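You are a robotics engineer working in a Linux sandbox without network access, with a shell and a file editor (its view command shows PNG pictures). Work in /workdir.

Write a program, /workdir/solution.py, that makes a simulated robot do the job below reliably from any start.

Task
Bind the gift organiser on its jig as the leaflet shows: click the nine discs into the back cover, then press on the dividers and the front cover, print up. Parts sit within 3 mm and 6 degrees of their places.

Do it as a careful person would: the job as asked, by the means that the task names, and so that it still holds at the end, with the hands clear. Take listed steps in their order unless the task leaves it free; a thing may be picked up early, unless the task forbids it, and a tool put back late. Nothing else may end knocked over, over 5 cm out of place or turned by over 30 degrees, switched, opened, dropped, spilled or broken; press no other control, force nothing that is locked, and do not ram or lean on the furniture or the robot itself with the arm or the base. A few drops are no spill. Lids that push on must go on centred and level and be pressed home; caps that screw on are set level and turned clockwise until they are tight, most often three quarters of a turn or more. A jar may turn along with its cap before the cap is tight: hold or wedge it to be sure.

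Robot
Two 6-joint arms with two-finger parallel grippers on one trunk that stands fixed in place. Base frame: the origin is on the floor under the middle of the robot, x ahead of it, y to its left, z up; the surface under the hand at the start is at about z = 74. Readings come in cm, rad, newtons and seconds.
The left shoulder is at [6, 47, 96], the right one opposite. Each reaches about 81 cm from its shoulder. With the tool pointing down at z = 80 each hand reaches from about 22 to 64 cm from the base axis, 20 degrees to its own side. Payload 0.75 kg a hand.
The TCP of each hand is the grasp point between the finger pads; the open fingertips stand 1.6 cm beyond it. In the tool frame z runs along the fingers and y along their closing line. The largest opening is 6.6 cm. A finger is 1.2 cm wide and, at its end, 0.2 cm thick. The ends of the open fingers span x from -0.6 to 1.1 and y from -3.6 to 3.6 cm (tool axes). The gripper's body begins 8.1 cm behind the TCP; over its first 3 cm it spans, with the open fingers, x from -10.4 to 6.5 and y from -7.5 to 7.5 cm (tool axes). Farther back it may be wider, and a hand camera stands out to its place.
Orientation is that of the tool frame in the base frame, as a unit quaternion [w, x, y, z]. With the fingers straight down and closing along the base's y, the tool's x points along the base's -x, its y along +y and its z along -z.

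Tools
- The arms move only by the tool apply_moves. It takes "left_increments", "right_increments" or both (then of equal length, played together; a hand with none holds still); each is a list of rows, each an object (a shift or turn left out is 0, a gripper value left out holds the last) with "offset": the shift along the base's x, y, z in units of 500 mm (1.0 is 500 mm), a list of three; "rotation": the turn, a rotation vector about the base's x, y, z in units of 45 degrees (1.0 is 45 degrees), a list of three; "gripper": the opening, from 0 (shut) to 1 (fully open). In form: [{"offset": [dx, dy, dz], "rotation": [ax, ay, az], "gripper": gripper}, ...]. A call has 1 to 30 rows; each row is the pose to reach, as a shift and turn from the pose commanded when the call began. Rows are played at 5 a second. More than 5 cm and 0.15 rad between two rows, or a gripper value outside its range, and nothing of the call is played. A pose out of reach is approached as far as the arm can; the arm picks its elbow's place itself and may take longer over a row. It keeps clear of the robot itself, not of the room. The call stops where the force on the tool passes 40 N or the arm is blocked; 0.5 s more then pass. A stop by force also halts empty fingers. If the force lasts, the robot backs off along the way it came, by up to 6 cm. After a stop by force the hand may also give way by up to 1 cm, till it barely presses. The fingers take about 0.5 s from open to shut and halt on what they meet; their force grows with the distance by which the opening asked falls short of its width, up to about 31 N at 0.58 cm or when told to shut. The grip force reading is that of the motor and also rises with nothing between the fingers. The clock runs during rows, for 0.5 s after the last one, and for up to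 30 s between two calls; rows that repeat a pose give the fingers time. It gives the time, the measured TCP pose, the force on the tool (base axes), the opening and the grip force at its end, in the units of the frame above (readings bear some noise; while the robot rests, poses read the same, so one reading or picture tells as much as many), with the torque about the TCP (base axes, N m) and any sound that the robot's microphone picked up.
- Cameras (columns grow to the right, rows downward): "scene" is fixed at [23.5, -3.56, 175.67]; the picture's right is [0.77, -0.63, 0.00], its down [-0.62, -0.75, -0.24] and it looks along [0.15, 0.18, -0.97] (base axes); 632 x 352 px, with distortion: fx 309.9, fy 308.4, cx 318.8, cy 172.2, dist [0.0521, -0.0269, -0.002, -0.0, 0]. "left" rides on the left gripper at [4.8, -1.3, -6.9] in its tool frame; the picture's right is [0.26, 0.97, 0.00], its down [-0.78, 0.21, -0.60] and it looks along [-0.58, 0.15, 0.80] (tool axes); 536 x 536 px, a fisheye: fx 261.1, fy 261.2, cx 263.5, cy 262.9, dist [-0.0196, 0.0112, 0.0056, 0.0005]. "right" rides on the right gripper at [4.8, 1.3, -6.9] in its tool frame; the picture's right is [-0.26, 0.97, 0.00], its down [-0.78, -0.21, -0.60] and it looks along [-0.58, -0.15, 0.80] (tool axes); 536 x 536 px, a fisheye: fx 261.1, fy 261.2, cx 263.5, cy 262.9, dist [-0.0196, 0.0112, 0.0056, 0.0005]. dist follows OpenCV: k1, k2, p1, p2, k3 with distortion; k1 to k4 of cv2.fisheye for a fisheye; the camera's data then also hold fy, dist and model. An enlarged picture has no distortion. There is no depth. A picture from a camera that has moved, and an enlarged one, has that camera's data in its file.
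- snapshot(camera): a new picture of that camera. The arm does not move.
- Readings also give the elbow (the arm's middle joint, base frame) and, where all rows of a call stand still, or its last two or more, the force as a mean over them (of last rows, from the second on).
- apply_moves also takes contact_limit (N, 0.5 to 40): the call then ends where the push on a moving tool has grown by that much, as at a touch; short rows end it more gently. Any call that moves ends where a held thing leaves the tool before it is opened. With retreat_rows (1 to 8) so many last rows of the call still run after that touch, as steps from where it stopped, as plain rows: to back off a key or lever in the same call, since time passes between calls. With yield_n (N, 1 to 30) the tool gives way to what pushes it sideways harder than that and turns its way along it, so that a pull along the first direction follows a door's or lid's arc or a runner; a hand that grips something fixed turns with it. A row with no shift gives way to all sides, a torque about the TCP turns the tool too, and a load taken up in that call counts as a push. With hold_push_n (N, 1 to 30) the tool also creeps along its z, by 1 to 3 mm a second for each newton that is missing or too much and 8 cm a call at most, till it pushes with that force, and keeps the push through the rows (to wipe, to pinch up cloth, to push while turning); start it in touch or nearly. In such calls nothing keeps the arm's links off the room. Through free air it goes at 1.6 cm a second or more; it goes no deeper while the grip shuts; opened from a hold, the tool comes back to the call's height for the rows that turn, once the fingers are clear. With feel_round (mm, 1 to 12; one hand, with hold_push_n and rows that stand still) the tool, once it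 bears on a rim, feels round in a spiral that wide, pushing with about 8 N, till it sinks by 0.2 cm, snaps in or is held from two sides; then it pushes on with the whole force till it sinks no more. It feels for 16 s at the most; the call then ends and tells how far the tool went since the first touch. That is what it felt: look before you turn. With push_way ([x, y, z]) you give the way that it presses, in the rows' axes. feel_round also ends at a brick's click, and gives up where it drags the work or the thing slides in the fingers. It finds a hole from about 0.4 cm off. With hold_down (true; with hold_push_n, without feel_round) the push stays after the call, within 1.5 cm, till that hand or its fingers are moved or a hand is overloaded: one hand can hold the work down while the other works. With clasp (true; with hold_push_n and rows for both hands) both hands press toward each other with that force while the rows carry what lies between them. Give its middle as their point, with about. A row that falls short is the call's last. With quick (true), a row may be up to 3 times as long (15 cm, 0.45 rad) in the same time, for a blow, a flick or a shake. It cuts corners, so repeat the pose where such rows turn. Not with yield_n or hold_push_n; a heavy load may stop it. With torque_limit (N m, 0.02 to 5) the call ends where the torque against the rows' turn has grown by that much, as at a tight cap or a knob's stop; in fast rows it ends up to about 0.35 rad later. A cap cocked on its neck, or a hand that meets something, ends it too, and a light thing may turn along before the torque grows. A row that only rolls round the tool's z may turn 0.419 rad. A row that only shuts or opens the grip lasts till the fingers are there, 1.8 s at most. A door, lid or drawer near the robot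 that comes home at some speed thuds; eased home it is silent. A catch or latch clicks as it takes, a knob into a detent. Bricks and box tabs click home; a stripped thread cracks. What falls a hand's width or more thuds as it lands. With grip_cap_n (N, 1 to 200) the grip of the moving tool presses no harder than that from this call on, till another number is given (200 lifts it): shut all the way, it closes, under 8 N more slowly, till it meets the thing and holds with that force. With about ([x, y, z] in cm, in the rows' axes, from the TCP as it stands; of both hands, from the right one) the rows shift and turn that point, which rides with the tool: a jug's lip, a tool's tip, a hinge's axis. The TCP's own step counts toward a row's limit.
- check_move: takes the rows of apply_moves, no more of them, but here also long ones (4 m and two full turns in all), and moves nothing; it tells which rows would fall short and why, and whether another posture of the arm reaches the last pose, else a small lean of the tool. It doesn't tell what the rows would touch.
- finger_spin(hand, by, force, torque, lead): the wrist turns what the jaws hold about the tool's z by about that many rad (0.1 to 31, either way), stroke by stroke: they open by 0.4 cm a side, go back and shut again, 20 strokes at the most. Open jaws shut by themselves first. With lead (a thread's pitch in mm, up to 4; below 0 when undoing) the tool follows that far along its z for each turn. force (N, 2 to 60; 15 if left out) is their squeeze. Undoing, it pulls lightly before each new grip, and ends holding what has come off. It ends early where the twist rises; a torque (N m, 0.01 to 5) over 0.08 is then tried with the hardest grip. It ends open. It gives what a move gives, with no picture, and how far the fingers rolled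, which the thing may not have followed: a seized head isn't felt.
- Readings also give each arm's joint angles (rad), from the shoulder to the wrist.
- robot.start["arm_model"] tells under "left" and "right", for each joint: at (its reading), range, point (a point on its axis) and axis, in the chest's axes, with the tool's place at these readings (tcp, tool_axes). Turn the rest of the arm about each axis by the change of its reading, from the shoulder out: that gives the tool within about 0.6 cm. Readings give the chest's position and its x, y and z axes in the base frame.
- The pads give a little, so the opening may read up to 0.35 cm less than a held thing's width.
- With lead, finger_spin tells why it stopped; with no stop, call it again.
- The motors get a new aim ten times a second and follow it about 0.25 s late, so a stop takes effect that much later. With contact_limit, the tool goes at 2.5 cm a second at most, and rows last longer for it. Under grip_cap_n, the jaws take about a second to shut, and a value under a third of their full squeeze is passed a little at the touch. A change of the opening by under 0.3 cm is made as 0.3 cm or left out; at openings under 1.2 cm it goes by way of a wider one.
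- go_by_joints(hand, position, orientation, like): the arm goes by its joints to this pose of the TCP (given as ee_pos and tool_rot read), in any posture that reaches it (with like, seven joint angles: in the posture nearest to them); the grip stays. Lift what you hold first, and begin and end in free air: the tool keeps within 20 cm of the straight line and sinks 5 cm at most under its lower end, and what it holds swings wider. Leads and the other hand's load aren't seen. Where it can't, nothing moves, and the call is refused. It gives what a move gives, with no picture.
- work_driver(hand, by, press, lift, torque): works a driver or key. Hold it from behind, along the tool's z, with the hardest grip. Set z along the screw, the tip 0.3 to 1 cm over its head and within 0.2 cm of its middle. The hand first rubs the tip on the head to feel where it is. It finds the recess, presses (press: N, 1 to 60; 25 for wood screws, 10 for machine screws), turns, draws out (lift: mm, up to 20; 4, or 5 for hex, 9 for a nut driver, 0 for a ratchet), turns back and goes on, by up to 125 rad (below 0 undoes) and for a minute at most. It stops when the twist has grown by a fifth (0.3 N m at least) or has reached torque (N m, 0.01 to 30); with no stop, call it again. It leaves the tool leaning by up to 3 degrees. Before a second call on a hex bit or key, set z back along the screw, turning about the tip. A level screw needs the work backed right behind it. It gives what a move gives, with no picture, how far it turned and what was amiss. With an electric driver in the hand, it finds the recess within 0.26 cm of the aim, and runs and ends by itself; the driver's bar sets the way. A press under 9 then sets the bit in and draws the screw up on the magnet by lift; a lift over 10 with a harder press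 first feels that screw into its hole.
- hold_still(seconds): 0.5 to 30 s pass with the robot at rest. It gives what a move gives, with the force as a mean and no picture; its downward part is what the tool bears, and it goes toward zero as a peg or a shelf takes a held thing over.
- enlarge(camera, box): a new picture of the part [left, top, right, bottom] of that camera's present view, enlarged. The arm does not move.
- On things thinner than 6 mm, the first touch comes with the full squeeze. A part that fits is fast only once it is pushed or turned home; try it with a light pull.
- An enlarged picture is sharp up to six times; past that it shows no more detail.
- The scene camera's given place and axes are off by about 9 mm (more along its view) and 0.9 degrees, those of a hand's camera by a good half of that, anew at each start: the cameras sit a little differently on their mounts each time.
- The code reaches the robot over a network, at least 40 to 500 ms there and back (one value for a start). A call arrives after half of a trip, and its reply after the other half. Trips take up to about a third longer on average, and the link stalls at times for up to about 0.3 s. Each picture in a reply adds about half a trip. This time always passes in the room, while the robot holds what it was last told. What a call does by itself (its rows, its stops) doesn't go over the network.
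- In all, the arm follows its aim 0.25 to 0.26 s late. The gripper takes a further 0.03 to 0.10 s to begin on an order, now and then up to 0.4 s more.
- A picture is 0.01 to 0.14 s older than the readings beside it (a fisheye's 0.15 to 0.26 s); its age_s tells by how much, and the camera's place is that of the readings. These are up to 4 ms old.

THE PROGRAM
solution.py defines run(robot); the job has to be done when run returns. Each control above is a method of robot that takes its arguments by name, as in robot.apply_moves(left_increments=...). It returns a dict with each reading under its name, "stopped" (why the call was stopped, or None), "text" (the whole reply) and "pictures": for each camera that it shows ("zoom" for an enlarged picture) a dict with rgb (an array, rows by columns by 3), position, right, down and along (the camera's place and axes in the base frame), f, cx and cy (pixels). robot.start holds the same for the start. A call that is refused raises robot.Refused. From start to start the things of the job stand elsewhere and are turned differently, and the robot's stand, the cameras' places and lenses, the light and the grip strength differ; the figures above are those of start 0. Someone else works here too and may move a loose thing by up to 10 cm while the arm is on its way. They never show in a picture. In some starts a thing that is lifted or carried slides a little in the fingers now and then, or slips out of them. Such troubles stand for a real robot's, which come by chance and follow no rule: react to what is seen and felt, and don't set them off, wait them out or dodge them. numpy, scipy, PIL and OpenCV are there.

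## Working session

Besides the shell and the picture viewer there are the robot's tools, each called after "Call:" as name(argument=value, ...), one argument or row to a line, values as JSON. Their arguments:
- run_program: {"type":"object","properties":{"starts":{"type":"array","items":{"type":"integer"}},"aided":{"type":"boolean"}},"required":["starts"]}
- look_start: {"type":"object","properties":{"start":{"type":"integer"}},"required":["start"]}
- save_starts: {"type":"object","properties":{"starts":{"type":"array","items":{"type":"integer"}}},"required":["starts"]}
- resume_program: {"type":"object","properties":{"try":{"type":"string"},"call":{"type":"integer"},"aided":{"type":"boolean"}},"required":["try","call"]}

Start 0 reads:
clock: 0.0
left_ee_pos: [34.87, 36.22, 101.6]
left_tool_rot: [-0.004, 0.0, 1.0, 0.001]
left_contact_force: [0.6, 0.2, -0.5]
left_moment: [0.02, 0.02, 0.0]
left_width: 6.6
left_gripper_force: 0.0
left_joint angles: [0.356, -0.15, 0.0, 1.887, 0.002, 1.414, 0.356]
left_elbow: [7.31, 46.49, 126.6]
right_ee_pos: [29.03, -0.67, 105.19]
right_tool_rot: [-0.003, -0.001, 1.0, -0.006]
right_contact_force: [0.7, 1.1, 0.1]
right_moment: [-0.05, 0.04, 0.01]
right_width: 6.6
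right_gripper_force: 0.2
right_joint angles: [1.11, 0.688, 0.0, 0.552, 0.0, 1.916, 1.108]
right_elbow: [16.5, -25.82, 115.4]
chest position: [-0.0, -0.01, 95.99]
chest axes: [[1.0, 0.0, 0.0], [0.0, 1.0, 0.0], [0.0, 0.0, 1.0]]
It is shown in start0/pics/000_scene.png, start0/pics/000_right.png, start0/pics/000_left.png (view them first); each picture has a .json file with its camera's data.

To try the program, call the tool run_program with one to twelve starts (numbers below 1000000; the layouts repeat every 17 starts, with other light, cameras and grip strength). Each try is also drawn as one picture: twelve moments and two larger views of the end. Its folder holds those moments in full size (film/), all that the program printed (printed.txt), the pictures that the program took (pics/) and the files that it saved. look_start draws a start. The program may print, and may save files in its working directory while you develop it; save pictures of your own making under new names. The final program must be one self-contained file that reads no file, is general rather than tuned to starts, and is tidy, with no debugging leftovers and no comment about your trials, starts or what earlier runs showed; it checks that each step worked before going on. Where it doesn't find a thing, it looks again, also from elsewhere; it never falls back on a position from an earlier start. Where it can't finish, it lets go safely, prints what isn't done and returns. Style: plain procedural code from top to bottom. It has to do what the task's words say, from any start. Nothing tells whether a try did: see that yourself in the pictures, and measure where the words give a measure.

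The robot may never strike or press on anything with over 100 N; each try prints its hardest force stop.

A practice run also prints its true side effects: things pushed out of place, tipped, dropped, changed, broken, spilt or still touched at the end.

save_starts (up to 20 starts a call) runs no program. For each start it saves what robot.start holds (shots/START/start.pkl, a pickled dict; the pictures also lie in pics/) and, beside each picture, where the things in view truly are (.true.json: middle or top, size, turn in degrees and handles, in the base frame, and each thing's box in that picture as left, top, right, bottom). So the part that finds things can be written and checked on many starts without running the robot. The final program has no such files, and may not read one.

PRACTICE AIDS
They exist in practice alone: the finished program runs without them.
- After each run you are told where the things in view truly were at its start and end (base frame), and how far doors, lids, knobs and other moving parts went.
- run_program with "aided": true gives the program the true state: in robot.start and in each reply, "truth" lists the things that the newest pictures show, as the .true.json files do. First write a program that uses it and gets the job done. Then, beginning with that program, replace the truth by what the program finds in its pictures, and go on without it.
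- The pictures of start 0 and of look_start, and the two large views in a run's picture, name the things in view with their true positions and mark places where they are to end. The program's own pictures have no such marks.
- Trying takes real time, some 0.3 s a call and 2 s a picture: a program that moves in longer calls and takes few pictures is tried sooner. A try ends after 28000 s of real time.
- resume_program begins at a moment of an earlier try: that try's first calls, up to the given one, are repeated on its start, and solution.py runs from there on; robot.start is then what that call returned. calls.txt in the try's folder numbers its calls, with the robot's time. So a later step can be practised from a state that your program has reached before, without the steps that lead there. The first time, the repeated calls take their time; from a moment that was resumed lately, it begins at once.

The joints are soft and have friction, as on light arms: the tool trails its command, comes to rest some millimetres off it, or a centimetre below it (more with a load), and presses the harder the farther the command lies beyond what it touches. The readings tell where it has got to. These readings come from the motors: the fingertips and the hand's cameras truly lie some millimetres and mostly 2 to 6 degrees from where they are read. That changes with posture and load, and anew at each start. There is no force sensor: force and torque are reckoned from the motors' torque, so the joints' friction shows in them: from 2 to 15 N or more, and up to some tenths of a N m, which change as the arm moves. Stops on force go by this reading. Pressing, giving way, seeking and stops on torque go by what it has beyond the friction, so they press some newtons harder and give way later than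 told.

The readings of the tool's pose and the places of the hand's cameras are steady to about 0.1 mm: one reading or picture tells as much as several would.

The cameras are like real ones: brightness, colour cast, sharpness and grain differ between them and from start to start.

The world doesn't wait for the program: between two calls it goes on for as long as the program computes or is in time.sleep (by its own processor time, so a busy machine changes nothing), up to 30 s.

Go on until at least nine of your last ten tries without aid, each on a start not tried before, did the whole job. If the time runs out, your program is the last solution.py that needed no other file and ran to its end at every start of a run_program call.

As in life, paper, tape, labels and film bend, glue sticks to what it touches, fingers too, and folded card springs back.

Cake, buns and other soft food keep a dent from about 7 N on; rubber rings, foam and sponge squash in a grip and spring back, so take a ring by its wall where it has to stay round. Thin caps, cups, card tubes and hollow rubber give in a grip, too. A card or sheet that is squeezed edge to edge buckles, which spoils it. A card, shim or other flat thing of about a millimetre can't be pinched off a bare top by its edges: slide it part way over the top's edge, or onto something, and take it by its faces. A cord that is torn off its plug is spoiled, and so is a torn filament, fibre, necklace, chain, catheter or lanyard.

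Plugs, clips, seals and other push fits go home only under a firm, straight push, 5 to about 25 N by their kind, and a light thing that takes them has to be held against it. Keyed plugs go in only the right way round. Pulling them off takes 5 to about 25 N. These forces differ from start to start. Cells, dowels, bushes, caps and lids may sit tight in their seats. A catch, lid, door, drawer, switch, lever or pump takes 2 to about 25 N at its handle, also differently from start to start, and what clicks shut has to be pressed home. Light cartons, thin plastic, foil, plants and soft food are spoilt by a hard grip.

```bash
cd /workdir; ls -laR . | head -50; nproc; free -g; python3 -V
```

```text
.:
total 16
drwxr-xr-x  4 agent agent 4096 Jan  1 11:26 .
drwxr-xr-x 22 root  root  4096 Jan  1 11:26 ..
drwxr-xr-x  2 agent agent 4096 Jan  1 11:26 pics
drwxr-xr-x  3 agent agent 4096 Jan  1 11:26 start0

./pics:
total 8
drwxr-xr-x 2 agent agent 4096 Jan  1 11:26 .
drwxr-xr-x 4 agent agent 4096 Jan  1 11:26 ..

./start0:
total 12
drwxr-xr-x 3 agent agent 4096 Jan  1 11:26 .
drwxr-xr-x 4 agent agent 4096 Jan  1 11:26 ..
drwxr-xr-x 2 agent agent 4096 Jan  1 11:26 pics

./start0/pics:
total 1076
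drwxr-xr-x 2 agent agent   4096 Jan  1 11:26 .
drwxr-xr-x 3 agent agent   4096 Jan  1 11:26 ..
-rw-r--r-- 1 agent agent    270 Jan  1  1970 000_left.json
-rw-r--r-- 1 agent agent 347379 Jan  1  1970 000_left.png
-rw-r--r-- 1 agent agent    271 Jan  1  1970 000_right.json
-rw-r--r-- 1 agent agent 408197 Jan  1  1970 000_right.png
-rw-r--r-- 1 agent agent    270 Jan  1  1970 000_scene.json
-rw-r--r-- 1 agent agent 321351 Jan  1  1970 000_scene.png
2
               total        used        free      shared  buff/cache   available
Mem:               3           0           3           0           0           3
Swap:              0           0           0
Python 3.13.15
```

View /workdir/start0/pics/000_scene.png

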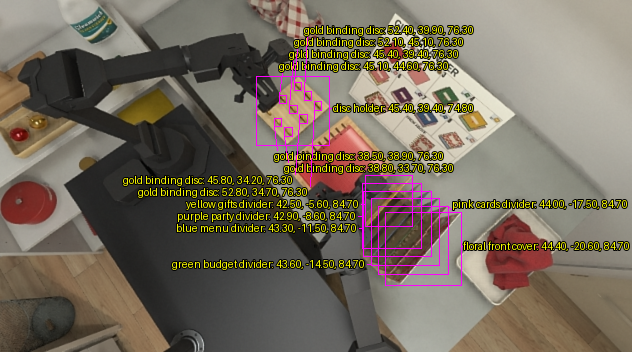

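View /workdir/start0/pics/000_right.png

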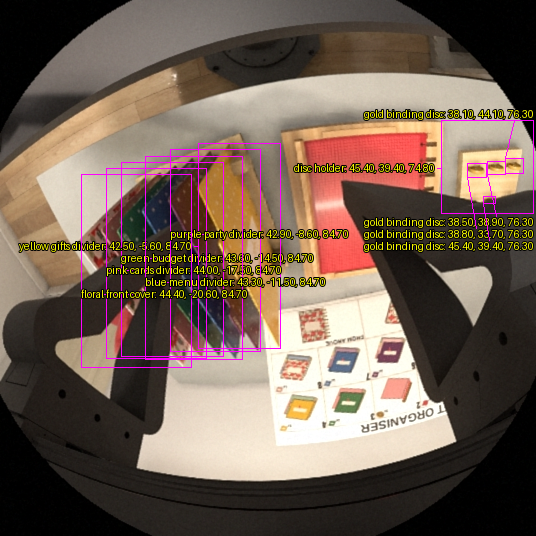

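View /workdir/start0/pics/000_left.png

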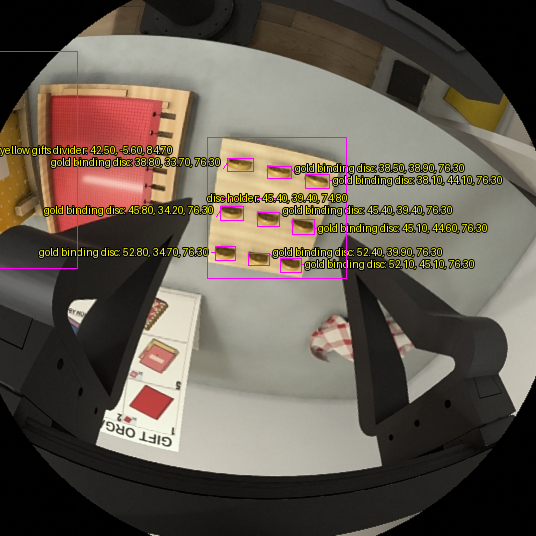

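Call:
save_starts(
  starts=[0,1,2,3,4,5,6,7,8,9,10,11,12,13,14,15,16],
)

```text
shots/0: start.pkl, pics/000_scene.true.json, pics/000_right.true.json, pics/000_left.true.json
shots/1: start.pkl, pics/000_scene.true.json, pics/000_right.true.json, pics/000_left.true.json
shots/2: start.pkl, pics/000_scene.true.json, pics/000_right.true.json, pics/000_left.true.json
shots/3: start.pkl, pics/000_scene.true.json, pics/000_right.true.json, pics/000_left.true.json
shots/4: start.pkl, pics/000_scene.true.json, pics/000_right.true.json, pics/000_left.true.json
shots/5: start.pkl, pics/000_scene.true.json, pics/000_right.true.json, pics/000_left.true.json
shots/6: start.pkl, pics/000_scene.true.json, pics/000_right.true.json, pics/000_left.true.json
shots/7: start.pkl, pics/000_scene.true.json, pics/000_right.true.json, pics/000_left.true.json
shots/8: start.pkl, pics/000_scene.true.json, pics/000_right.true.json, pics/000_left.true.json
shots/9: start.pkl, pics/000_scene.true.json, pics/000_right.true.json, pics/000_left.true.json
shots/10: start.pkl, pics/000_scene.true.json, pics/000_right.true.json, pics/000_left.true.json
shots/11: start.pkl, pics/000_scene.true.json, pics/000_right.true.json, pics/000_left.true.json
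shots/12: start.pkl, pics/000_scene.true.json, pics/000_right.true.json, pics/000_left.true.json
shots/13: start.pkl, pics/000_scene.true.json, pics/000_right.true.json, pics/000_left.true.json
shots/14: start.pkl, pics/000_scene.true.json, pics/000_right.true.json, pics/000_left.true.json
shots/15: start.pkl, pics/000_scene.true.json, pics/000_right.true.json, pics/000_left.true.json
shots/16: start.pkl, pics/000_scene.true.json, pics/000_right.true.json, pics/000_left.true.json
```

```bash
cd /workdir; cat start0/pics/*.json; pip list 2>/dev/null
```

```text
{"position": [30.23, 34.92, 108.53], "right": [-0.2575, 0.9663, 0.0039], "down": [0.781, 0.2058, 0.5896], "along": [0.569, 0.1548, -0.8076], "f": 261.1, "cx": 263.5, "cy": 262.9, "fy": 261.2, "dist": [-0.0196, 0.0112, 0.0056, 0.0005], "model": "fisheye", "age_s": 0.177}{"position": [24.28, 0.69, 112.1], "right": [0.2536, 0.9673, -0.013], "down": [0.7795, -0.1963, 0.5949], "along": [0.5729, -0.1609, -0.8037], "f": 261.1, "cx": 263.5, "cy": 262.9, "fy": 261.2, "dist": [-0.0196, 0.0112, 0.0056, 0.0005], "model": "fisheye", "age_s": 0.207}{"position": [23.5, -3.56, 175.67], "right": [0.7729, -0.6346, 0.0], "down": [-0.6166, -0.751, -0.2365], "along": [0.1501, 0.1828, -0.9716], "f": 309.9, "cx": 318.8, "cy": 172.2, "fy": 308.4, "dist": [0.0521, -0.0269, -0.002, -0.0, 0], "model": "radial", "age_s": 0.033}
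```

```bash
cd /workdir; ls shots/0 shots/0/pics; cat shots/0/pics/000_scene.true.json; python3 -c "
import pickle
d=pickle.load(open('shots/0/start.pkl','rb'))
for k,v in d.items():
    if k=='pictures':
        for c,p in v.items(): print(c,{kk:(vv if kk!='rgb' else vv.shape) for kk,vv in p.items()})
    else: print(k,':',v)
"; python3 -c "import numpy,scipy,cv2,PIL;print(numpy.__version__,scipy.__version__,cv2.__version__,PIL.__version__)"; python3 -c "import matplotlib"
```

```text
shots/0:
pics
start.pkl

shots/0/pics:
000_left.json
000_left.png
000_left.true.json
000_right.json
000_right.png
000_right.true.json
000_scene.json
000_scene.png
000_scene.true.json
{"time_s": 0.0, "things": [{"name": "gold binding disc", "centre": [38.1, 44.1, 76.3], "size": [3.2, 0.7, 3.2], "yaw": -86.0, "tilt": 0, "foot_top_z": [74.7, 77.9]}, {"name": "gold binding disc", "centre": [38.5, 38.9, 76.3], "size": [3.2, 0.7, 3.2], "yaw": -86.0, "tilt": 0, "foot_top_z": [74.7, 77.9], "box": [274, 118, 281, 126]}, {"name": "gold binding disc", "centre": [38.8, 33.7, 76.3], "size": [3.2, 0.7, 3.2], "yaw": -86.0, "tilt": 0, "foot_top_z": [74.7, 77.9], "box": [284, 127, 292, 136]}, {"name": "gold binding disc", "centre": [45.1, 44.6, 76.3], "size": [3.2, 0.7, 3.2], "yaw": -86.0, "tilt": 0, "foot_top_z": [74.7, 77.9], "box": [279, 95, 286, 103]}, {"name": "gold binding disc", "centre": [45.4, 39.4, 76.3], "size": [3.2, 0.7, 3.2], "yaw": -86.0, "tilt": 0, "foot_top_z": [74.7, 77.9], "box": [289, 105, 297, 113]}, {"name": "gold binding disc", "centre": [45.8, 34.2, 76.3], "size": [3.2, 0.7, 3.2], "yaw": -86.0, "tilt": 0, "foot_top_z": [74.7, 77.9], "box": [299, 114, 307, 123]}, {"name": "gold binding disc", "centre": [52.1, 45.1, 76.3], "size": [3.2, 0.7, 3.2], "yaw": -86.0, "tilt": 0, "foot_top_z":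 [74.7, 77.9], "box": [294, 82, 301, 90]}, {"name": "gold binding disc", "centre": [52.4, 39.9, 76.3], "size": [3.2, 0.7, 3.2], "yaw": -86.0, "tilt": 0, "foot_top_z": [74.7, 77.9], "box": [304, 91, 311, 100]}, {"name": "gold binding disc", "centre": [52.8, 34.7, 76.3], "size": [3.2, 0.7, 3.2], "yaw": -86.0, "tilt": 0, "foot_top_z": [74.7, 77.9], "box": [314, 101, 321, 110]}, {"name": "green budget divider", "centre": [43.6, -14.5, 84.7], "size": [19.0, 23.5, 0.2], "yaw": 97.0, "tilt": 91, "foot_top_z": [75.2, 94.2], "box": [371, 198, 439, 265]}, {"name": "yellow gifts divider", "centre": [42.5, -5.6, 84.7], "size": [19.0, 23.5, 0.2], "yaw": 97.0, "tilt": 91, "foot_top_z": [75.2, 94.2], "box": [365, 175, 412, 226]}, {"name": "pink cards divider", "centre": [44.0, -17.5, 84.7], "size": [19.0, 23.5, 0.2], "yaw": 97.0, "tilt": 91, "foot_top_z": [75.2, 94.2], "box": [378, 206, 448, 274]}, {"name": "purple party divider", "centre": [42.9, -8.6, 84.7], "size": [19.0, 23.5, 0.2], "yaw": 97.0, "tilt": 91, "foot_top_z": [75.2, 94.2], "box": [362, 183, 421, 248]}, {"name": "blue menu divider", "centre": [43.3, -11.5, 84.7], "size": [19.0, 23.5, 0.2], "yaw": 97.0, "tilt": 91, "foot_top_z": [75.2, 94.2], "box": [363, 191, 431, 256]}, {"name": "floral front cover", "centre": [44.4, -20.6, 84.7], "size": [19.0, 24.1, 0.2], "yaw": -83.0, "tilt": 90, "foot_top_z": [75.2, 94.2], "box": [385, 212, 461, 285]}, {"name": "disc holder", "centre": [45.4, 39.4, 74.8], "size": [16.0, 20.0, 1.6], "yaw": -86.0, "tilt": 0, "foot_top_z": [74.0, 75.6], "box": [256, 76, 329, 145]}]}stopped : None
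text : clock: 0.0
left_ee_pos: [34.87, 36.22, 101.6]
left_tool_rot: [-0.004, 0.0, 1.0, 0.001]
left_contact_force: [0.6, 0.2, -0.5]
left_moment: [0.02, 0.02, 0.0]
left_width: 6.6
left_gripper_force: 0.0
left_joint angles: [0.356, -0.15, 0.0, 1.887, 0.002, 1.414, 0.356]
left_elbow: [7.31, 46.49, 126.6]
right_ee_pos: [29.03, -0.67, 105.19]
right_tool_rot: [-0.003, -0.001, 1.0, -0.006]
right_contact_force: [0.7, 1.1, 0.1]
right_moment: [-0.05, 0.04, 0.01]
right_width: 6.6
right_gripper_force: 0.2
right_joint angles: [1.11, 0.688, 0.0, 0.552, 0.0, 1.916, 1.108]
right_elbow: [16.5, -25.82, 115.4]
chest position: [-0.0, -0.01, 95.99]
chest axes: [[1.0, 0.0, 0.0], [0.0, 1.0, 0.0], [0.0, 0.0, 1.0]]
clock : 0.0
left_ee_pos : [34.87, 36.22, 101.6]
left_tool_rot : [-0.004, 0.0, 1.0, 0.001]
left_contact_force : [0.6, 0.2, -0.5]
left_moment : [0.02, 0.02, 0.0]
left_width : 6.6
left_gripper_force : 0.0
left_joint angles : [0.356, -0.15, 0.0, 1.887, 0.002, 1.414, 0.356]
left_elbow : [7.31, 46.49, 126.6]
right_ee_pos : [29.03, -0.67, 105.19]
right_tool_rot : [-0.003, -0.001, 1.0, -0.006]
right_contact_force : [0.7, 1.1, 0.1]
right_moment : [-0.05, 0.04, 0.01]
right_width : 6.6
right_gripper_force : 0.2
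right_joint angles : [1.11, 0.688, 0.0, 0.552, 0.0, 1.916, 1.108]
right_elbow : [16.5, -25.82, 115.4]
chest position : [-0.0, -0.01, 95.99]
chest axes : [[1.0, 0.0, 0.0], [0.0, 1.0, 0.0], [0.0, 0.0, 1.0]]
scene {'position': array([ 23.5 ,  -3.56, 175.67]), 'right': array([ 0.7729, -0.6346,  0.    ]), 'down': array([-0.6166, -0.751 , -0.2365]), 'along': array([ 0.1501,  0.1828, -0.9716]), 'f': 309.9, 'cx': 318.8, 'cy': 172.2, 'fy': 308.4, 'dist': array([ 0.0521, -0.0269, -0.002 , -0.    ,  0.    ]), 'model': 'radial', 'age_s': 0.033, 'rgb': (352, 632, 3)}
right {'position': array([ 24.28,   0.69, 112.1 ]), 'right': array([ 0.2536,  0.9673, -0.013 ]), 'down': array([ 0.7795, -0.1963,  0.5949]), 'along': array([ 0.5729, -0.1609, -0.8037]), 'f': 261.1, 'cx': 263.5, 'cy': 262.9, 'fy': 261.2, 'dist': array([-0.0196,  0.0112,  0.0056,  0.0005]), 'model': 'fisheye', 'age_s': 0.207, 'rgb': (536, 536, 3)}
left {'position': array([ 30.23,  34.92, 108.53]), 'right': array([-0.2575,  0.9663,  0.0039]), 'down': array([0.781 , 0.2058, 0.5896]), 'along': array([ 0.569 ,  0.1548, -0.8076]), 'f': 261.1, 'cx': 263.5, 'cy': 262.9, 'fy': 261.2, 'dist': array([-0.0196,  0.0112,  0.0056,  0.0005]), 'model': 'fisheye', 'age_s': 0.177, 'rgb': (536, 536, 3)}
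arm_model : {'left': {'at': [0.3564, -0.14923, 0.0, 1.8867, 0.00209, 1.41389, 0.35552], 'range': [[-3.05433, 3.05433], [-1.81514, 1.22173], [0.0, 0.0], [0.03491, 3.10669], [-3.05433, 3.05433], [-1.8326, 2.19911], [-3.05433, 3.05433]], 'point': [[6.0, 47.0, -4.8], [6.0, 47.0, 0.0], [6.0, 47.0, 0.0], [7.34, 46.5, 30.55], [25.82, 39.62, 27.23], [35.06, 36.18, 25.57], [34.96, 36.2, 15.1]], 'axis': [[0.0, 0.0, -1.0], [0.3489, 0.9372, 0.0], [0.0, 0.0, 0.0], [0.3489, 0.9372, 0.0], [-0.9242, 0.344, 0.1659], [0.3485, 0.9373, -0.0021], [0.0099, -0.0014, 1.0]], 'slides': [False, False, False, False, False, False, False], 'tcp': [34.87, 36.21, 5.6], 'tool_axes': [[-1.0, -0.0003, 0.0091], [-0.0003, 1.0, 0.0014], [-0.0091, 0.0014, -1.0]]}, 'right': {'at': [1.10951, 0.68836, 0.0, 0.55135, 0.00035, 1.91567, 1.10759], 'range': [[-3.05433, 3.05433], [-1.81514, 1.22173], [0.0, 0.0], [0.03491, 3.10669], [-3.05433, 3.05433], [-1.8326, 2.19911], [-3.05433, 3.05433]], 'point': [[6.0, -47.0, -4.81], [6.0, -47.0, 0.0], [6.0, -47.0, 0.0], [16.53, -25.82, 19.39], [24.95, -8.88, 25.89], [29.16, -0.41, 29.14], [29.09, -0.54, 18.67]], 'axis': [[0.0, 0.0, 1.0], [-0.8955, 0.4451, 0.0], [0.0, 0.0, 0.0], [-0.8955, 0.4451, 0.0], [0.4209, 0.8468, 0.3251], [-0.8955, 0.445, 0.0003], [-0.0064, -0.0122, -0.9999]], 'slides': [False, False, False, False, False, False, False], 'tcp': [29.04, -0.66, 9.17], 'tool_axes': [[-1.0, -0.0011, 0.0056], [-0.0012, 0.9999, -0.0122], [-0.0056, -0.0122, -0.9999]]}}
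2.3.5 1.16.1 4.12.0 12.3.0Traceback (most recent call last):
  File "<string>", line 1, in <module>
    import matplotlib
ModuleNotFoundError: No module named 'matplotlib'
```

```bash
cd /workdir; python3 -c "
import cv2
im=cv2.imread('shots/0/pics/000_scene.png')
cv2.imwrite('/tmp/a.png',cv2.resize(im[0:300,230:560],None,fx=4,fy=4,interpolation=cv2.INTER_CUBIC))
im=cv2.imread('shots/0/pics/000_right.png')
cv2.imwrite('/tmp/b.png',cv2.resize(im[100:460,60:536],None,fx=3,fy=3,interpolation=cv2.INTER_CUBIC))
im=cv2.imread('shots/0/pics/000_left.png')
cv2.imwrite('/tmp/c.png',cv2.resize(im[60:300,0:360],None,fx=4,fy=4,interpolation=cv2.INTER_CUBIC))
"
```

```text
(no output)
```

View /tmp/a.png

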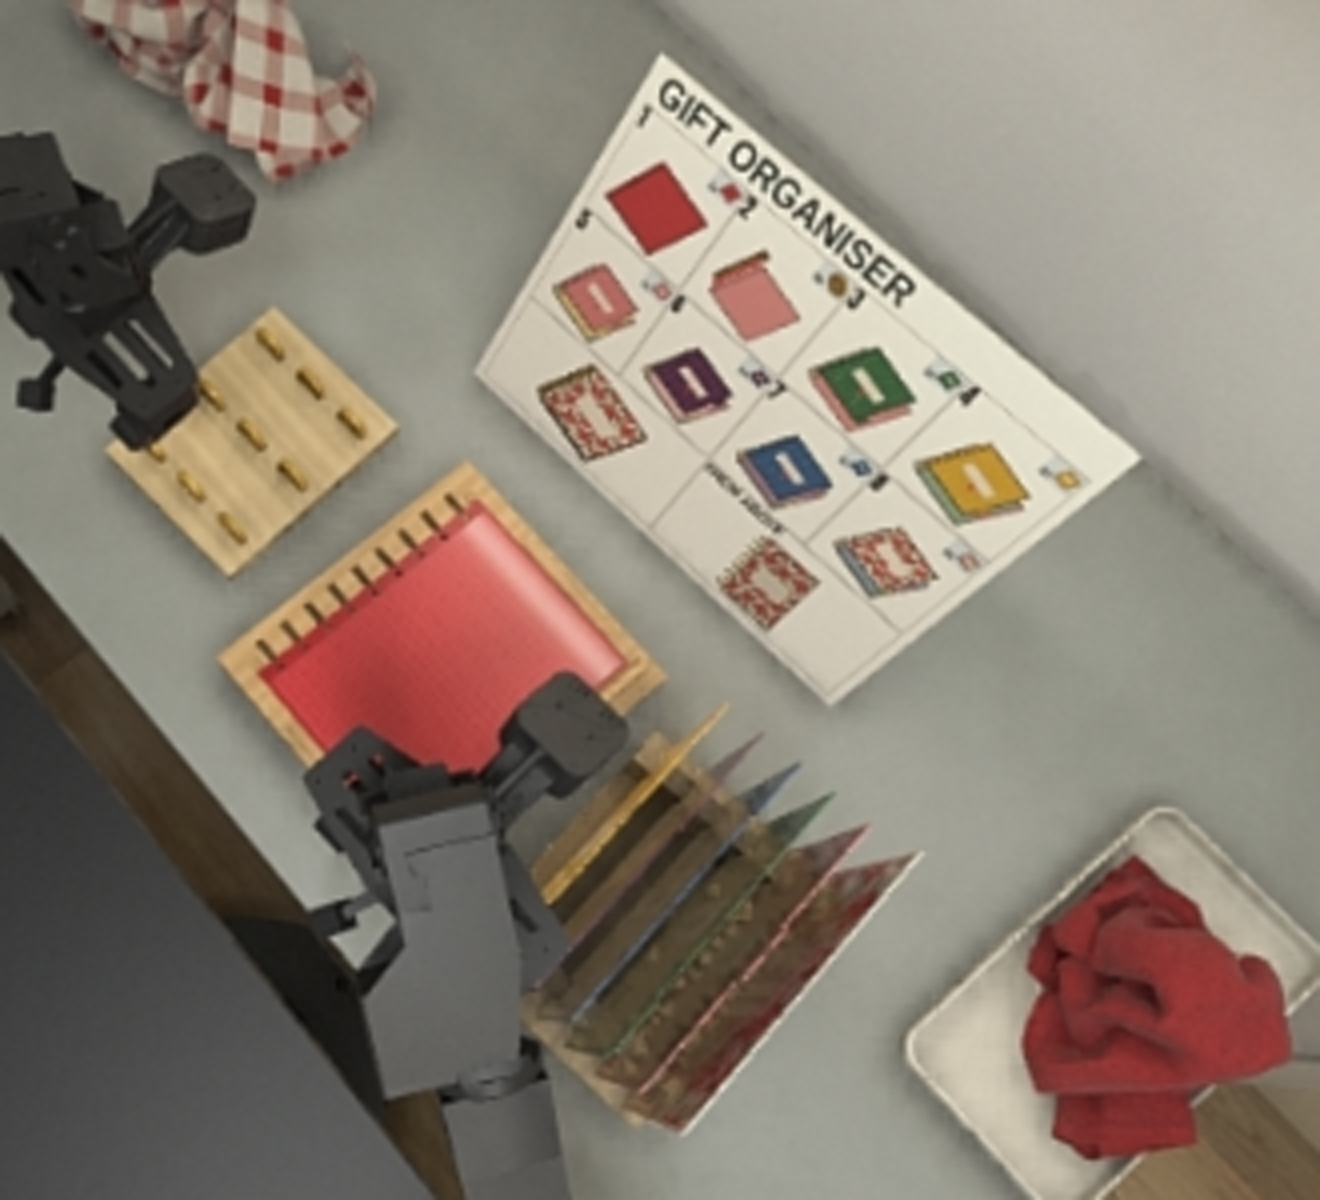

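View /tmp/b.png

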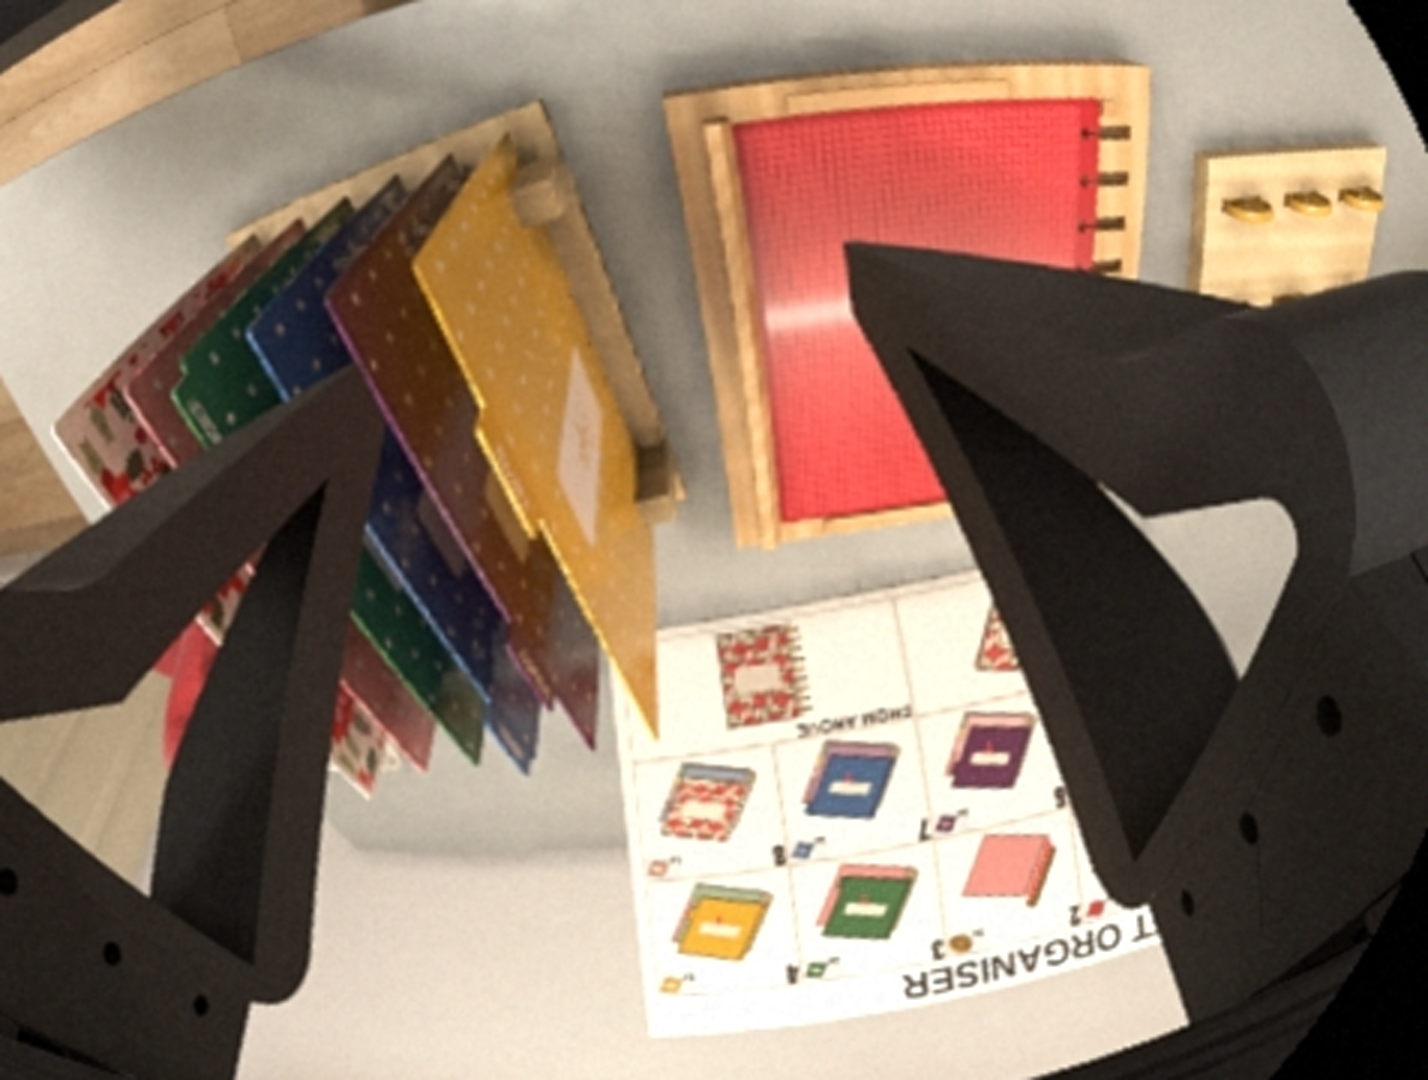

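View /tmp/c.png

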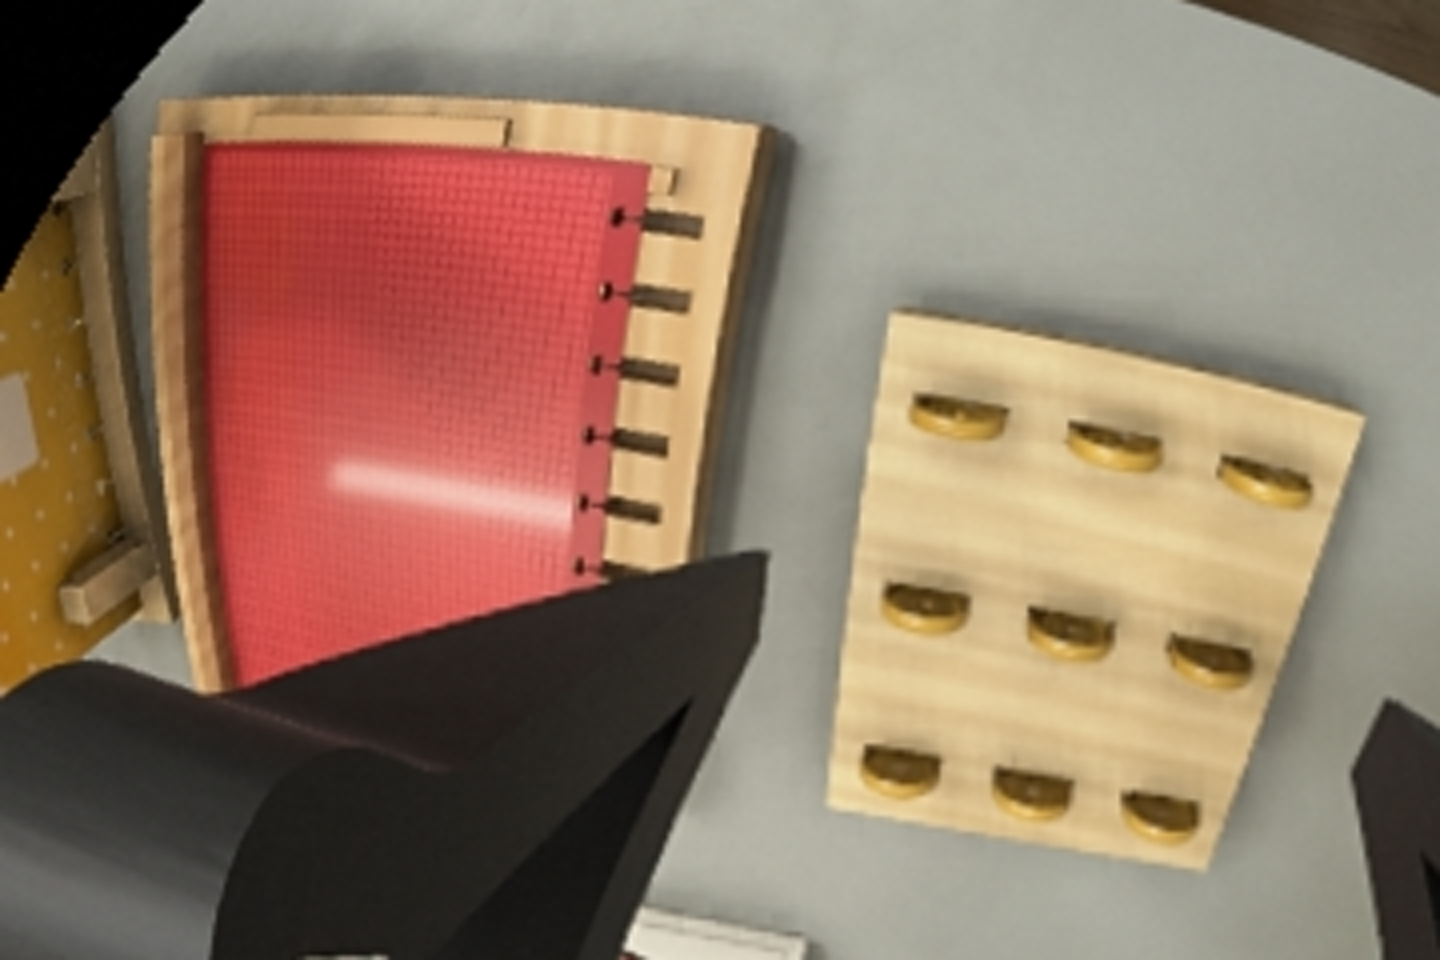

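```bash
cd /workdir; python3 -c "
import cv2,numpy as np
ims=[cv2.imread(f'shots/{i}/pics/000_scene.png') for i in range(17)]
print([i.shape for i in ims])
ims=[cv2.resize(i,(632,352)) for i in ims]+[np.zeros((352,632,3),np.uint8)]
cv2.imwrite('/tmp/a.png',np.vstack([np.hstack(ims[r*3:r*3+3]) for r in range(3)]))
cv2.imwrite('/tmp/b.png',np.vstack([np.hstack(ims[r*3:r*3+3]) for r in range(3,6)]))
import json,pickle
for i in range(17):
    T={}
    for c in ('scene','left','right'):
        for t in json.load(open(f'shots/{i}/pics/000_{c}.true.json'))['things']:
            T[(t['name'],tuple(t['centre']))]=t
    d=pickle.load(open(f'shots/{i}/start.pkl','rb'))
    print(i,d['left_ee_pos'],d['right_ee_pos'],d['chest position'],d['pictures']['scene']['position'],d['pictures']['scene']['f'],d['pictures']['left']['f'],d['pictures']['left']['rgb'].shape,d['pictures']['left']['model'])
    for (n,c),t in T.items():
        if 'binding' in n: continue
        print('    ',n,c,t['size'],t['yaw'],t['tilt'],t['foot_top_z'])
"
```

```text
[(352, 632, 3), (352, 632, 3), (352, 632, 3), (352, 632, 3), (352, 632, 3), (352, 632, 3), (352, 632, 3), (352, 632, 3), (352, 632, 3), (352, 632, 3), (352, 632, 3), (352, 632, 3), (352, 632, 3), (352, 632, 3), (352, 632, 3), (352, 632, 3), (352, 632, 3)]
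0 [34.87, 36.22, 101.6] [29.03, -0.67, 105.19] [-0.0, -0.01, 95.99] [ 23.5   -3.56 175.67] 309.9 261.1 (536, 536, 3) fisheye
     green budget divider (43.6, -14.5, 84.7) [19.0, 23.5, 0.2] 97.0 91 [75.2, 94.2]
     yellow gifts divider (42.5, -5.6, 84.7) [19.0, 23.5, 0.2] 97.0 91 [75.2, 94.2]
     pink cards divider (44.0, -17.5, 84.7) [19.0, 23.5, 0.2] 97.0 91 [75.2, 94.2]
     purple party divider (42.9, -8.6, 84.7) [19.0, 23.5, 0.2] 97.0 91 [75.2, 94.2]
     blue menu divider (43.3, -11.5, 84.7) [19.0, 23.5, 0.2] 97.0 91 [75.2, 94.2]
     floral front cover (44.4, -20.6, 84.7) [19.0, 24.1, 0.2] -83.0 90 [75.2, 94.2]
     disc holder (45.4, 39.4, 74.8) [16.0, 20.0, 1.6] -86.0 0 [74.0, 75.6]
1 [29.1, 34.87, 108.32] [35.35, -1.31, 97.75] [-0.01, 0.01, 96.01] [  5.34 -25.76 165.02] 434.2 261.1 (536, 536, 3) fisheye
     green budget divider (42.8, -15.2, 84.7) [19.0, 23.5, 0.2] 83.0 91 [75.2, 94.2]
     yellow gifts divider (43.9, -6.2, 84.7) [19.0, 23.5, 0.2] 83.0 91 [75.2, 94.2]
     pink cards divider (42.4, -18.1, 84.7) [19.0, 23.5, 0.2] 83.0 91 [75.2, 94.2]
     purple party divider (43.5, -9.2, 84.7) [19.0, 23.5, 0.2] 83.0 91 [75.2, 94.2]
     blue menu divider (43.1, -12.2, 84.7) [19.0, 23.5, 0.2] 83.0 91 [75.2, 94.2]
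     floral front cover (42.0, -21.2, 84.7) [19.0, 24.1, 0.2] -97.0 90 [75.2, 94.2]
     sheet sorter (42.9, -13.8, 77.1) [19.0, 25.0, 6.2] -97.0 0 [74.0, 80.2]
2 [32.38, 26.51, 109.82] [35.39, 0.08, 97.69] [0.03, -0.0, 95.99] [ 17.5   -2.23 180.32] 385.0 261.1 (536, 536, 3) fisheye
     green budget divider (39.1, -19.7, 84.7) [19.0, 23.5, 0.2] 81.0 91 [75.2, 94.2]
     yellow gifts divider (40.5, -10.8, 84.7) [19.0, 23.5, 0.2] 81.0 91 [75.2, 94.2]
     pink cards divider (38.7, -22.7, 84.7) [19.0, 23.5, 0.2] 81.0 91 [75.2, 94.2]
     purple party divider (40.0, -13.8, 84.7) [19.0, 23.5, 0.2] 81.0 91 [75.2, 94.2]
     blue menu divider (39.6, -16.8, 84.7) [19.0, 23.5, 0.2] 81.0 91 [75.2, 94.2]
     floral front cover (38.2, -25.7, 84.7) [19.0, 24.1, 0.2] -99.0 90 [75.2, 94.2]
     red check back cover (39.4, 7.8, 76.7) [19.0, 24.1, 0.2] -90.0 0 [76.6, 76.7]
3 [37.38, 25.7, 102.87] [34.9, -5.9, 102.93] [-0.0, -0.01, 96.01] [ 15.53 -58.25 191.03] 478.6 261.1 (536, 536, 3) fisheye
     green budget divider (50.4, -20.8, 84.7) [19.0, 23.5, 0.2] 81.0 91 [75.2, 94.2]
     yellow gifts divider (51.8, -11.9, 84.7) [19.0, 23.5, 0.2] 81.0 91 [75.2, 94.2]
     pink cards divider (50.0, -23.8, 84.7) [19.0, 23.5, 0.2] 81.0 91 [75.2, 94.2]
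     purple party divider (51.4, -14.9, 84.7) [19.0, 23.5, 0.2] 81.0 91 [75.2, 94.2]
     blue menu divider (50.9, -17.8, 84.7) [19.0, 23.5, 0.2] 81.0 91 [75.2, 94.2]
     floral front cover (49.5, -26.8, 84.7) [19.0, 24.1, 0.2] -99.0 90 [75.2, 94.2]
     disc holder (50.6, 34.7, 74.8) [16.0, 20.0, 1.6] -87.0 0 [74.0, 75.6]
4 [37.21, 34.83, 103.47] [35.24, -2.87, 97.84] [-0.02, -0.01, 96.0] [-31.16 -68.44 216.14] 478.6 261.1 (536, 536, 3) fisheye
     green budget divider (43.4, -15.7, 84.7) [19.0, 23.5, 0.2] 104.0 91 [75.2, 94.2]
     yellow gifts divider (41.2, -6.9, 84.7) [19.0, 23.5, 0.2] 104.0 91 [75.2, 94.2]
     pink cards divider (44.2, -18.6, 84.7) [19.0, 23.5, 0.2] 104.0 91 [75.2, 94.2]
     purple party divider (41.9, -9.8, 84.7) [19.0, 23.5, 0.2] 104.0 91 [75.2, 94.2]
     blue menu divider (42.7, -12.7, 84.7) [19.0, 23.5, 0.2] 104.0 91 [75.2, 94.2]
     floral front cover (44.9, -21.5, 84.7) [19.0, 24.1, 0.2] -76.0 90 [75.2, 94.2]
     sheet sorter (43.1, -14.3, 77.1) [19.0, 25.0, 6.2] -76.0 0 [74.0, 80.2]
5 [36.55, 29.4, 110.32] [35.25, -2.79, 97.82] [0.0, -0.01, 96.02] [-44.98 -38.35 228.41] 478.6 261.1 (536, 536, 3) fisheye
     green budget divider (38.5, -19.9, 84.7) [19.0, 23.5, 0.2] 86.0 91 [75.2, 94.2]
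     yellow gifts divider (39.1, -10.9, 84.7) [19.0, 23.5, 0.2] 86.0 91 [75.2, 94.2]
     pink cards divider (38.2, -22.9, 84.7) [19.0, 23.5, 0.2] 86.0 91 [75.2, 94.2]
     purple party divider (38.9, -13.9, 84.7) [19.0, 23.5, 0.2] 86.0 91 [75.2, 94.2]
     blue menu divider (38.7, -16.9, 84.7) [19.0, 23.5, 0.2] 86.0 91 [75.2, 94.2]
     floral front cover (38.0, -25.9, 84.7) [19.0, 24.1, 0.2] -94.0 90 [75.2, 94.2]
     red check back cover (39.4, 7.8, 76.7) [19.0, 24.1, 0.2] -90.0 0 [76.6, 76.7]
6 [34.55, 30.14, 103.55] [35.37, -0.74, 97.76] [-0.0, 0.02, 96.0] [-10.25 -47.25 192.31] 478.6 261.1 (536, 536, 3) fisheye
     green budget divider (38.9, -20.4, 84.7) [19.0, 23.5, 0.2] 97.0 91 [75.2, 94.2]
     yellow gifts divider (37.8, -11.5, 84.7) [19.0, 23.5, 0.2] 97.0 91 [75.2, 94.2]
     pink cards divider (39.3, -23.4, 84.7) [19.0, 23.5, 0.2] 97.0 91 [75.2, 94.2]
     purple party divider (38.2, -14.5, 84.7) [19.0, 23.5, 0.2] 97.0 91 [75.2, 94.2]
     blue menu divider (38.5, -17.5, 84.7) [19.0, 23.5, 0.2] 97.0 91 [75.2, 94.2]
     floral front cover (39.7, -26.5, 84.7) [19.0, 24.1, 0.2] -83.0 90 [75.2, 94.2]
     red check back cover (39.4, 7.8, 76.7) [19.0, 24.1, 0.2] -90.0 0 [76.6, 76.7]
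7 [37.54, 32.43, 103.98] [35.38, -1.92, 101.23] [0.0, -0.01, 96.0] [-10.83 -50.49 186.39] 478.6 261.1 (536, 536, 3) fisheye
     green budget divider (42.4, -20.4, 84.7) [19.0, 23.5, 0.2] 90.0 91 [75.2, 94.2]
     yellow gifts divider (42.4, -11.4, 84.7) [19.0, 23.5, 0.2] 90.0 91 [75.2, 94.2]
     pink cards divider (42.4, -23.4, 84.7) [19.0, 23.5, 0.2] 90.0 91 [75.2, 94.2]
     purple party divider (42.4, -14.4, 84.7) [19.0, 23.5, 0.2] 90.0 91 [75.2, 94.2]
     blue menu divider (42.4, -17.4, 84.7) [19.0, 23.5, 0.2] 90.0 91 [75.2, 94.2]
     floral front cover (42.4, -26.5, 84.7) [19.0, 24.1, 0.2] -90.0 90 [75.2, 94.2]
     red check back cover (44.4, 7.8, 76.7) [19.0, 24.1, 0.2] -90.0 0 [76.6, 76.7]
8 [36.49, 38.66, 108.11] [35.36, -0.98, 97.74] [0.01, 0.01, 95.99] [  2.99 -19.15 206.31] 478.6 261.1 (536, 536, 3) fisheye
     green budget divider (39.4, -19.9, 84.7) [19.0, 23.5, 0.2] 90.0 91 [75.2, 94.2]
     yellow gifts divider (39.4, -10.9, 84.7) [19.0, 23.5, 0.2] 90.0 91 [75.2, 94.2]
     pink cards divider (39.4, -22.9, 84.7) [19.0, 23.5, 0.2] 90.0 91 [75.2, 94.2]
     purple party divider (39.4, -13.9, 84.7) [19.0, 23.5, 0.2] 90.0 91 [75.2, 94.2]
     blue menu divider (39.4, -16.9, 84.7) [19.0, 23.5, 0.2] 90.0 91 [75.2, 94.2]
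     floral front cover (39.4, -26.0, 84.7) [19.0, 24.1, 0.2] -90.0 90 [75.2, 94.2]
     red check back cover (39.4, 7.8, 76.7) [19.0, 24.1, 0.2] -90.0 0 [76.6, 76.7]
9 [36.17, 34.62, 106.75] [28.98, -1.41, 104.55] [-0.01, 0.01, 96.0] [ 26.45 -63.24 139.54] 407.8 261.1 (536, 536, 3) fisheye
     green budget divider (38.5, -19.8, 84.7) [19.0, 23.5, 0.2] 92.0 91 [75.2, 94.2]
     yellow gifts divider (38.2, -10.8, 84.7) [19.0, 23.5, 0.2] 92.0 91 [75.2, 94.2]
     pink cards divider (38.7, -22.8, 84.7) [19.0, 23.5, 0.2] 92.0 91 [75.2, 94.2]
     purple party divider (38.3, -13.8, 84.7) [19.0, 23.5, 0.2] 92.0 91 [75.2, 94.2]
     blue menu divider (38.4, -16.8, 84.7) [19.0, 23.5, 0.2] 92.0 91 [75.2, 94.2]
     floral front cover (38.8, -25.9, 84.7) [19.0, 24.1, 0.2] -88.0 90 [75.2, 94.2]
     red check back cover (39.4, 7.8, 76.7) [19.0, 24.1, 0.2] -90.0 0 [76.6, 76.7]
10 [33.27, 38.16, 103.37] [40.66, -57.23, 96.84] [-0.01, 0.01, 95.99] [-25.29  33.47 159.16] 478.6 261.1 (536, 536, 3) fisheye
     green budget divider (39.1, -15.6, 84.7) [19.0, 23.5, 0.2] 89.0 91 [75.2, 94.2]
     yellow gifts divider (39.2, -6.6, 84.7) [19.0, 23.5, 0.2] 89.0 91 [75.2, 94.2]
     pink cards divider (39.1, -18.6, 84.7) [19.0, 23.5, 0.2] 89.0 91 [75.2, 94.2]
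     purple party divider (39.2, -9.6, 84.7) [19.0, 23.5, 0.2] 89.0 91 [75.2, 94.2]
     blue menu divider (39.2, -12.6, 84.7) [19.0, 23.5, 0.2] 89.0 91 [75.2, 94.2]
     floral front cover (39.0, -21.7, 84.7) [19.0, 24.1, 0.2] -91.0 90 [75.2, 94.2]
     disc holder (42.0, 39.6, 74.8) [16.0, 20.0, 1.6] -95.0 0 [74.0, 75.6]
11 [45.12, 35.95, 104.33] [29.02, -0.5, 104.75] [0.02, -0.0, 95.99] [ 16.35   3.33 175.83] 452.1 261.1 (536, 536, 3) fisheye
     green budget divider (39.8, -19.4, 84.7) [19.0, 23.5, 0.2] 97.0 91 [75.2, 94.2]
     yellow gifts divider (38.6, -10.5, 84.7) [19.0, 23.5, 0.2] 97.0 91 [75.2, 94.2]
     pink cards divider (40.1, -22.4, 84.7) [19.0, 23.5, 0.2] 97.0 91 [75.2, 94.2]
     purple party divider (39.0, -13.5, 84.7) [19.0, 23.5, 0.2] 97.0 91 [75.2, 94.2]
     blue menu divider (39.4, -16.5, 84.7) [19.0, 23.5, 0.2] 97.0 91 [75.2, 94.2]
     floral front cover (40.5, -25.5, 84.7) [19.0, 24.1, 0.2] -83.0 90 [75.2, 94.2]
     disc holder (39.9, 33.4, 74.8) [16.0, 20.0, 1.6] -89.0 0 [74.0, 75.6]
12 [34.49, 32.21, 110.07] [39.33, -61.13, 98.65] [-0.01, 0.01, 95.99] [ -9.42 -78.49 199.6 ] 478.6 261.1 (536, 536, 3) fisheye
     green budget divider (39.1, -20.8, 84.7) [19.0, 23.5, 0.2] 102.0 91 [75.2, 94.2]
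     yellow gifts divider (37.3, -12.0, 84.7) [19.0, 23.5, 0.2] 102.0 91 [75.2, 94.2]
     pink cards divider (39.7, -23.8, 84.7) [19.0, 23.5, 0.2] 102.0 91 [75.2, 94.2]
     purple party divider (37.9, -15.0, 84.7) [19.0, 23.5, 0.2] 102.0 91 [75.2, 94.2]
     blue menu divider (38.5, -17.9, 84.7) [19.0, 23.5, 0.2] 102.0 91 [75.2, 94.2]
     floral front cover (40.4, -26.8, 84.7) [19.0, 24.1, 0.2] -78.0 90 [75.2, 94.2]Traceback (most recent call last):
  File "<string>", line 18, in <module>
    print('    ',n,c,t['size'],t['yaw'],t['tilt'],t['foot_top_z'])
                     ~^^^^^^^^
KeyError: 'size'
```

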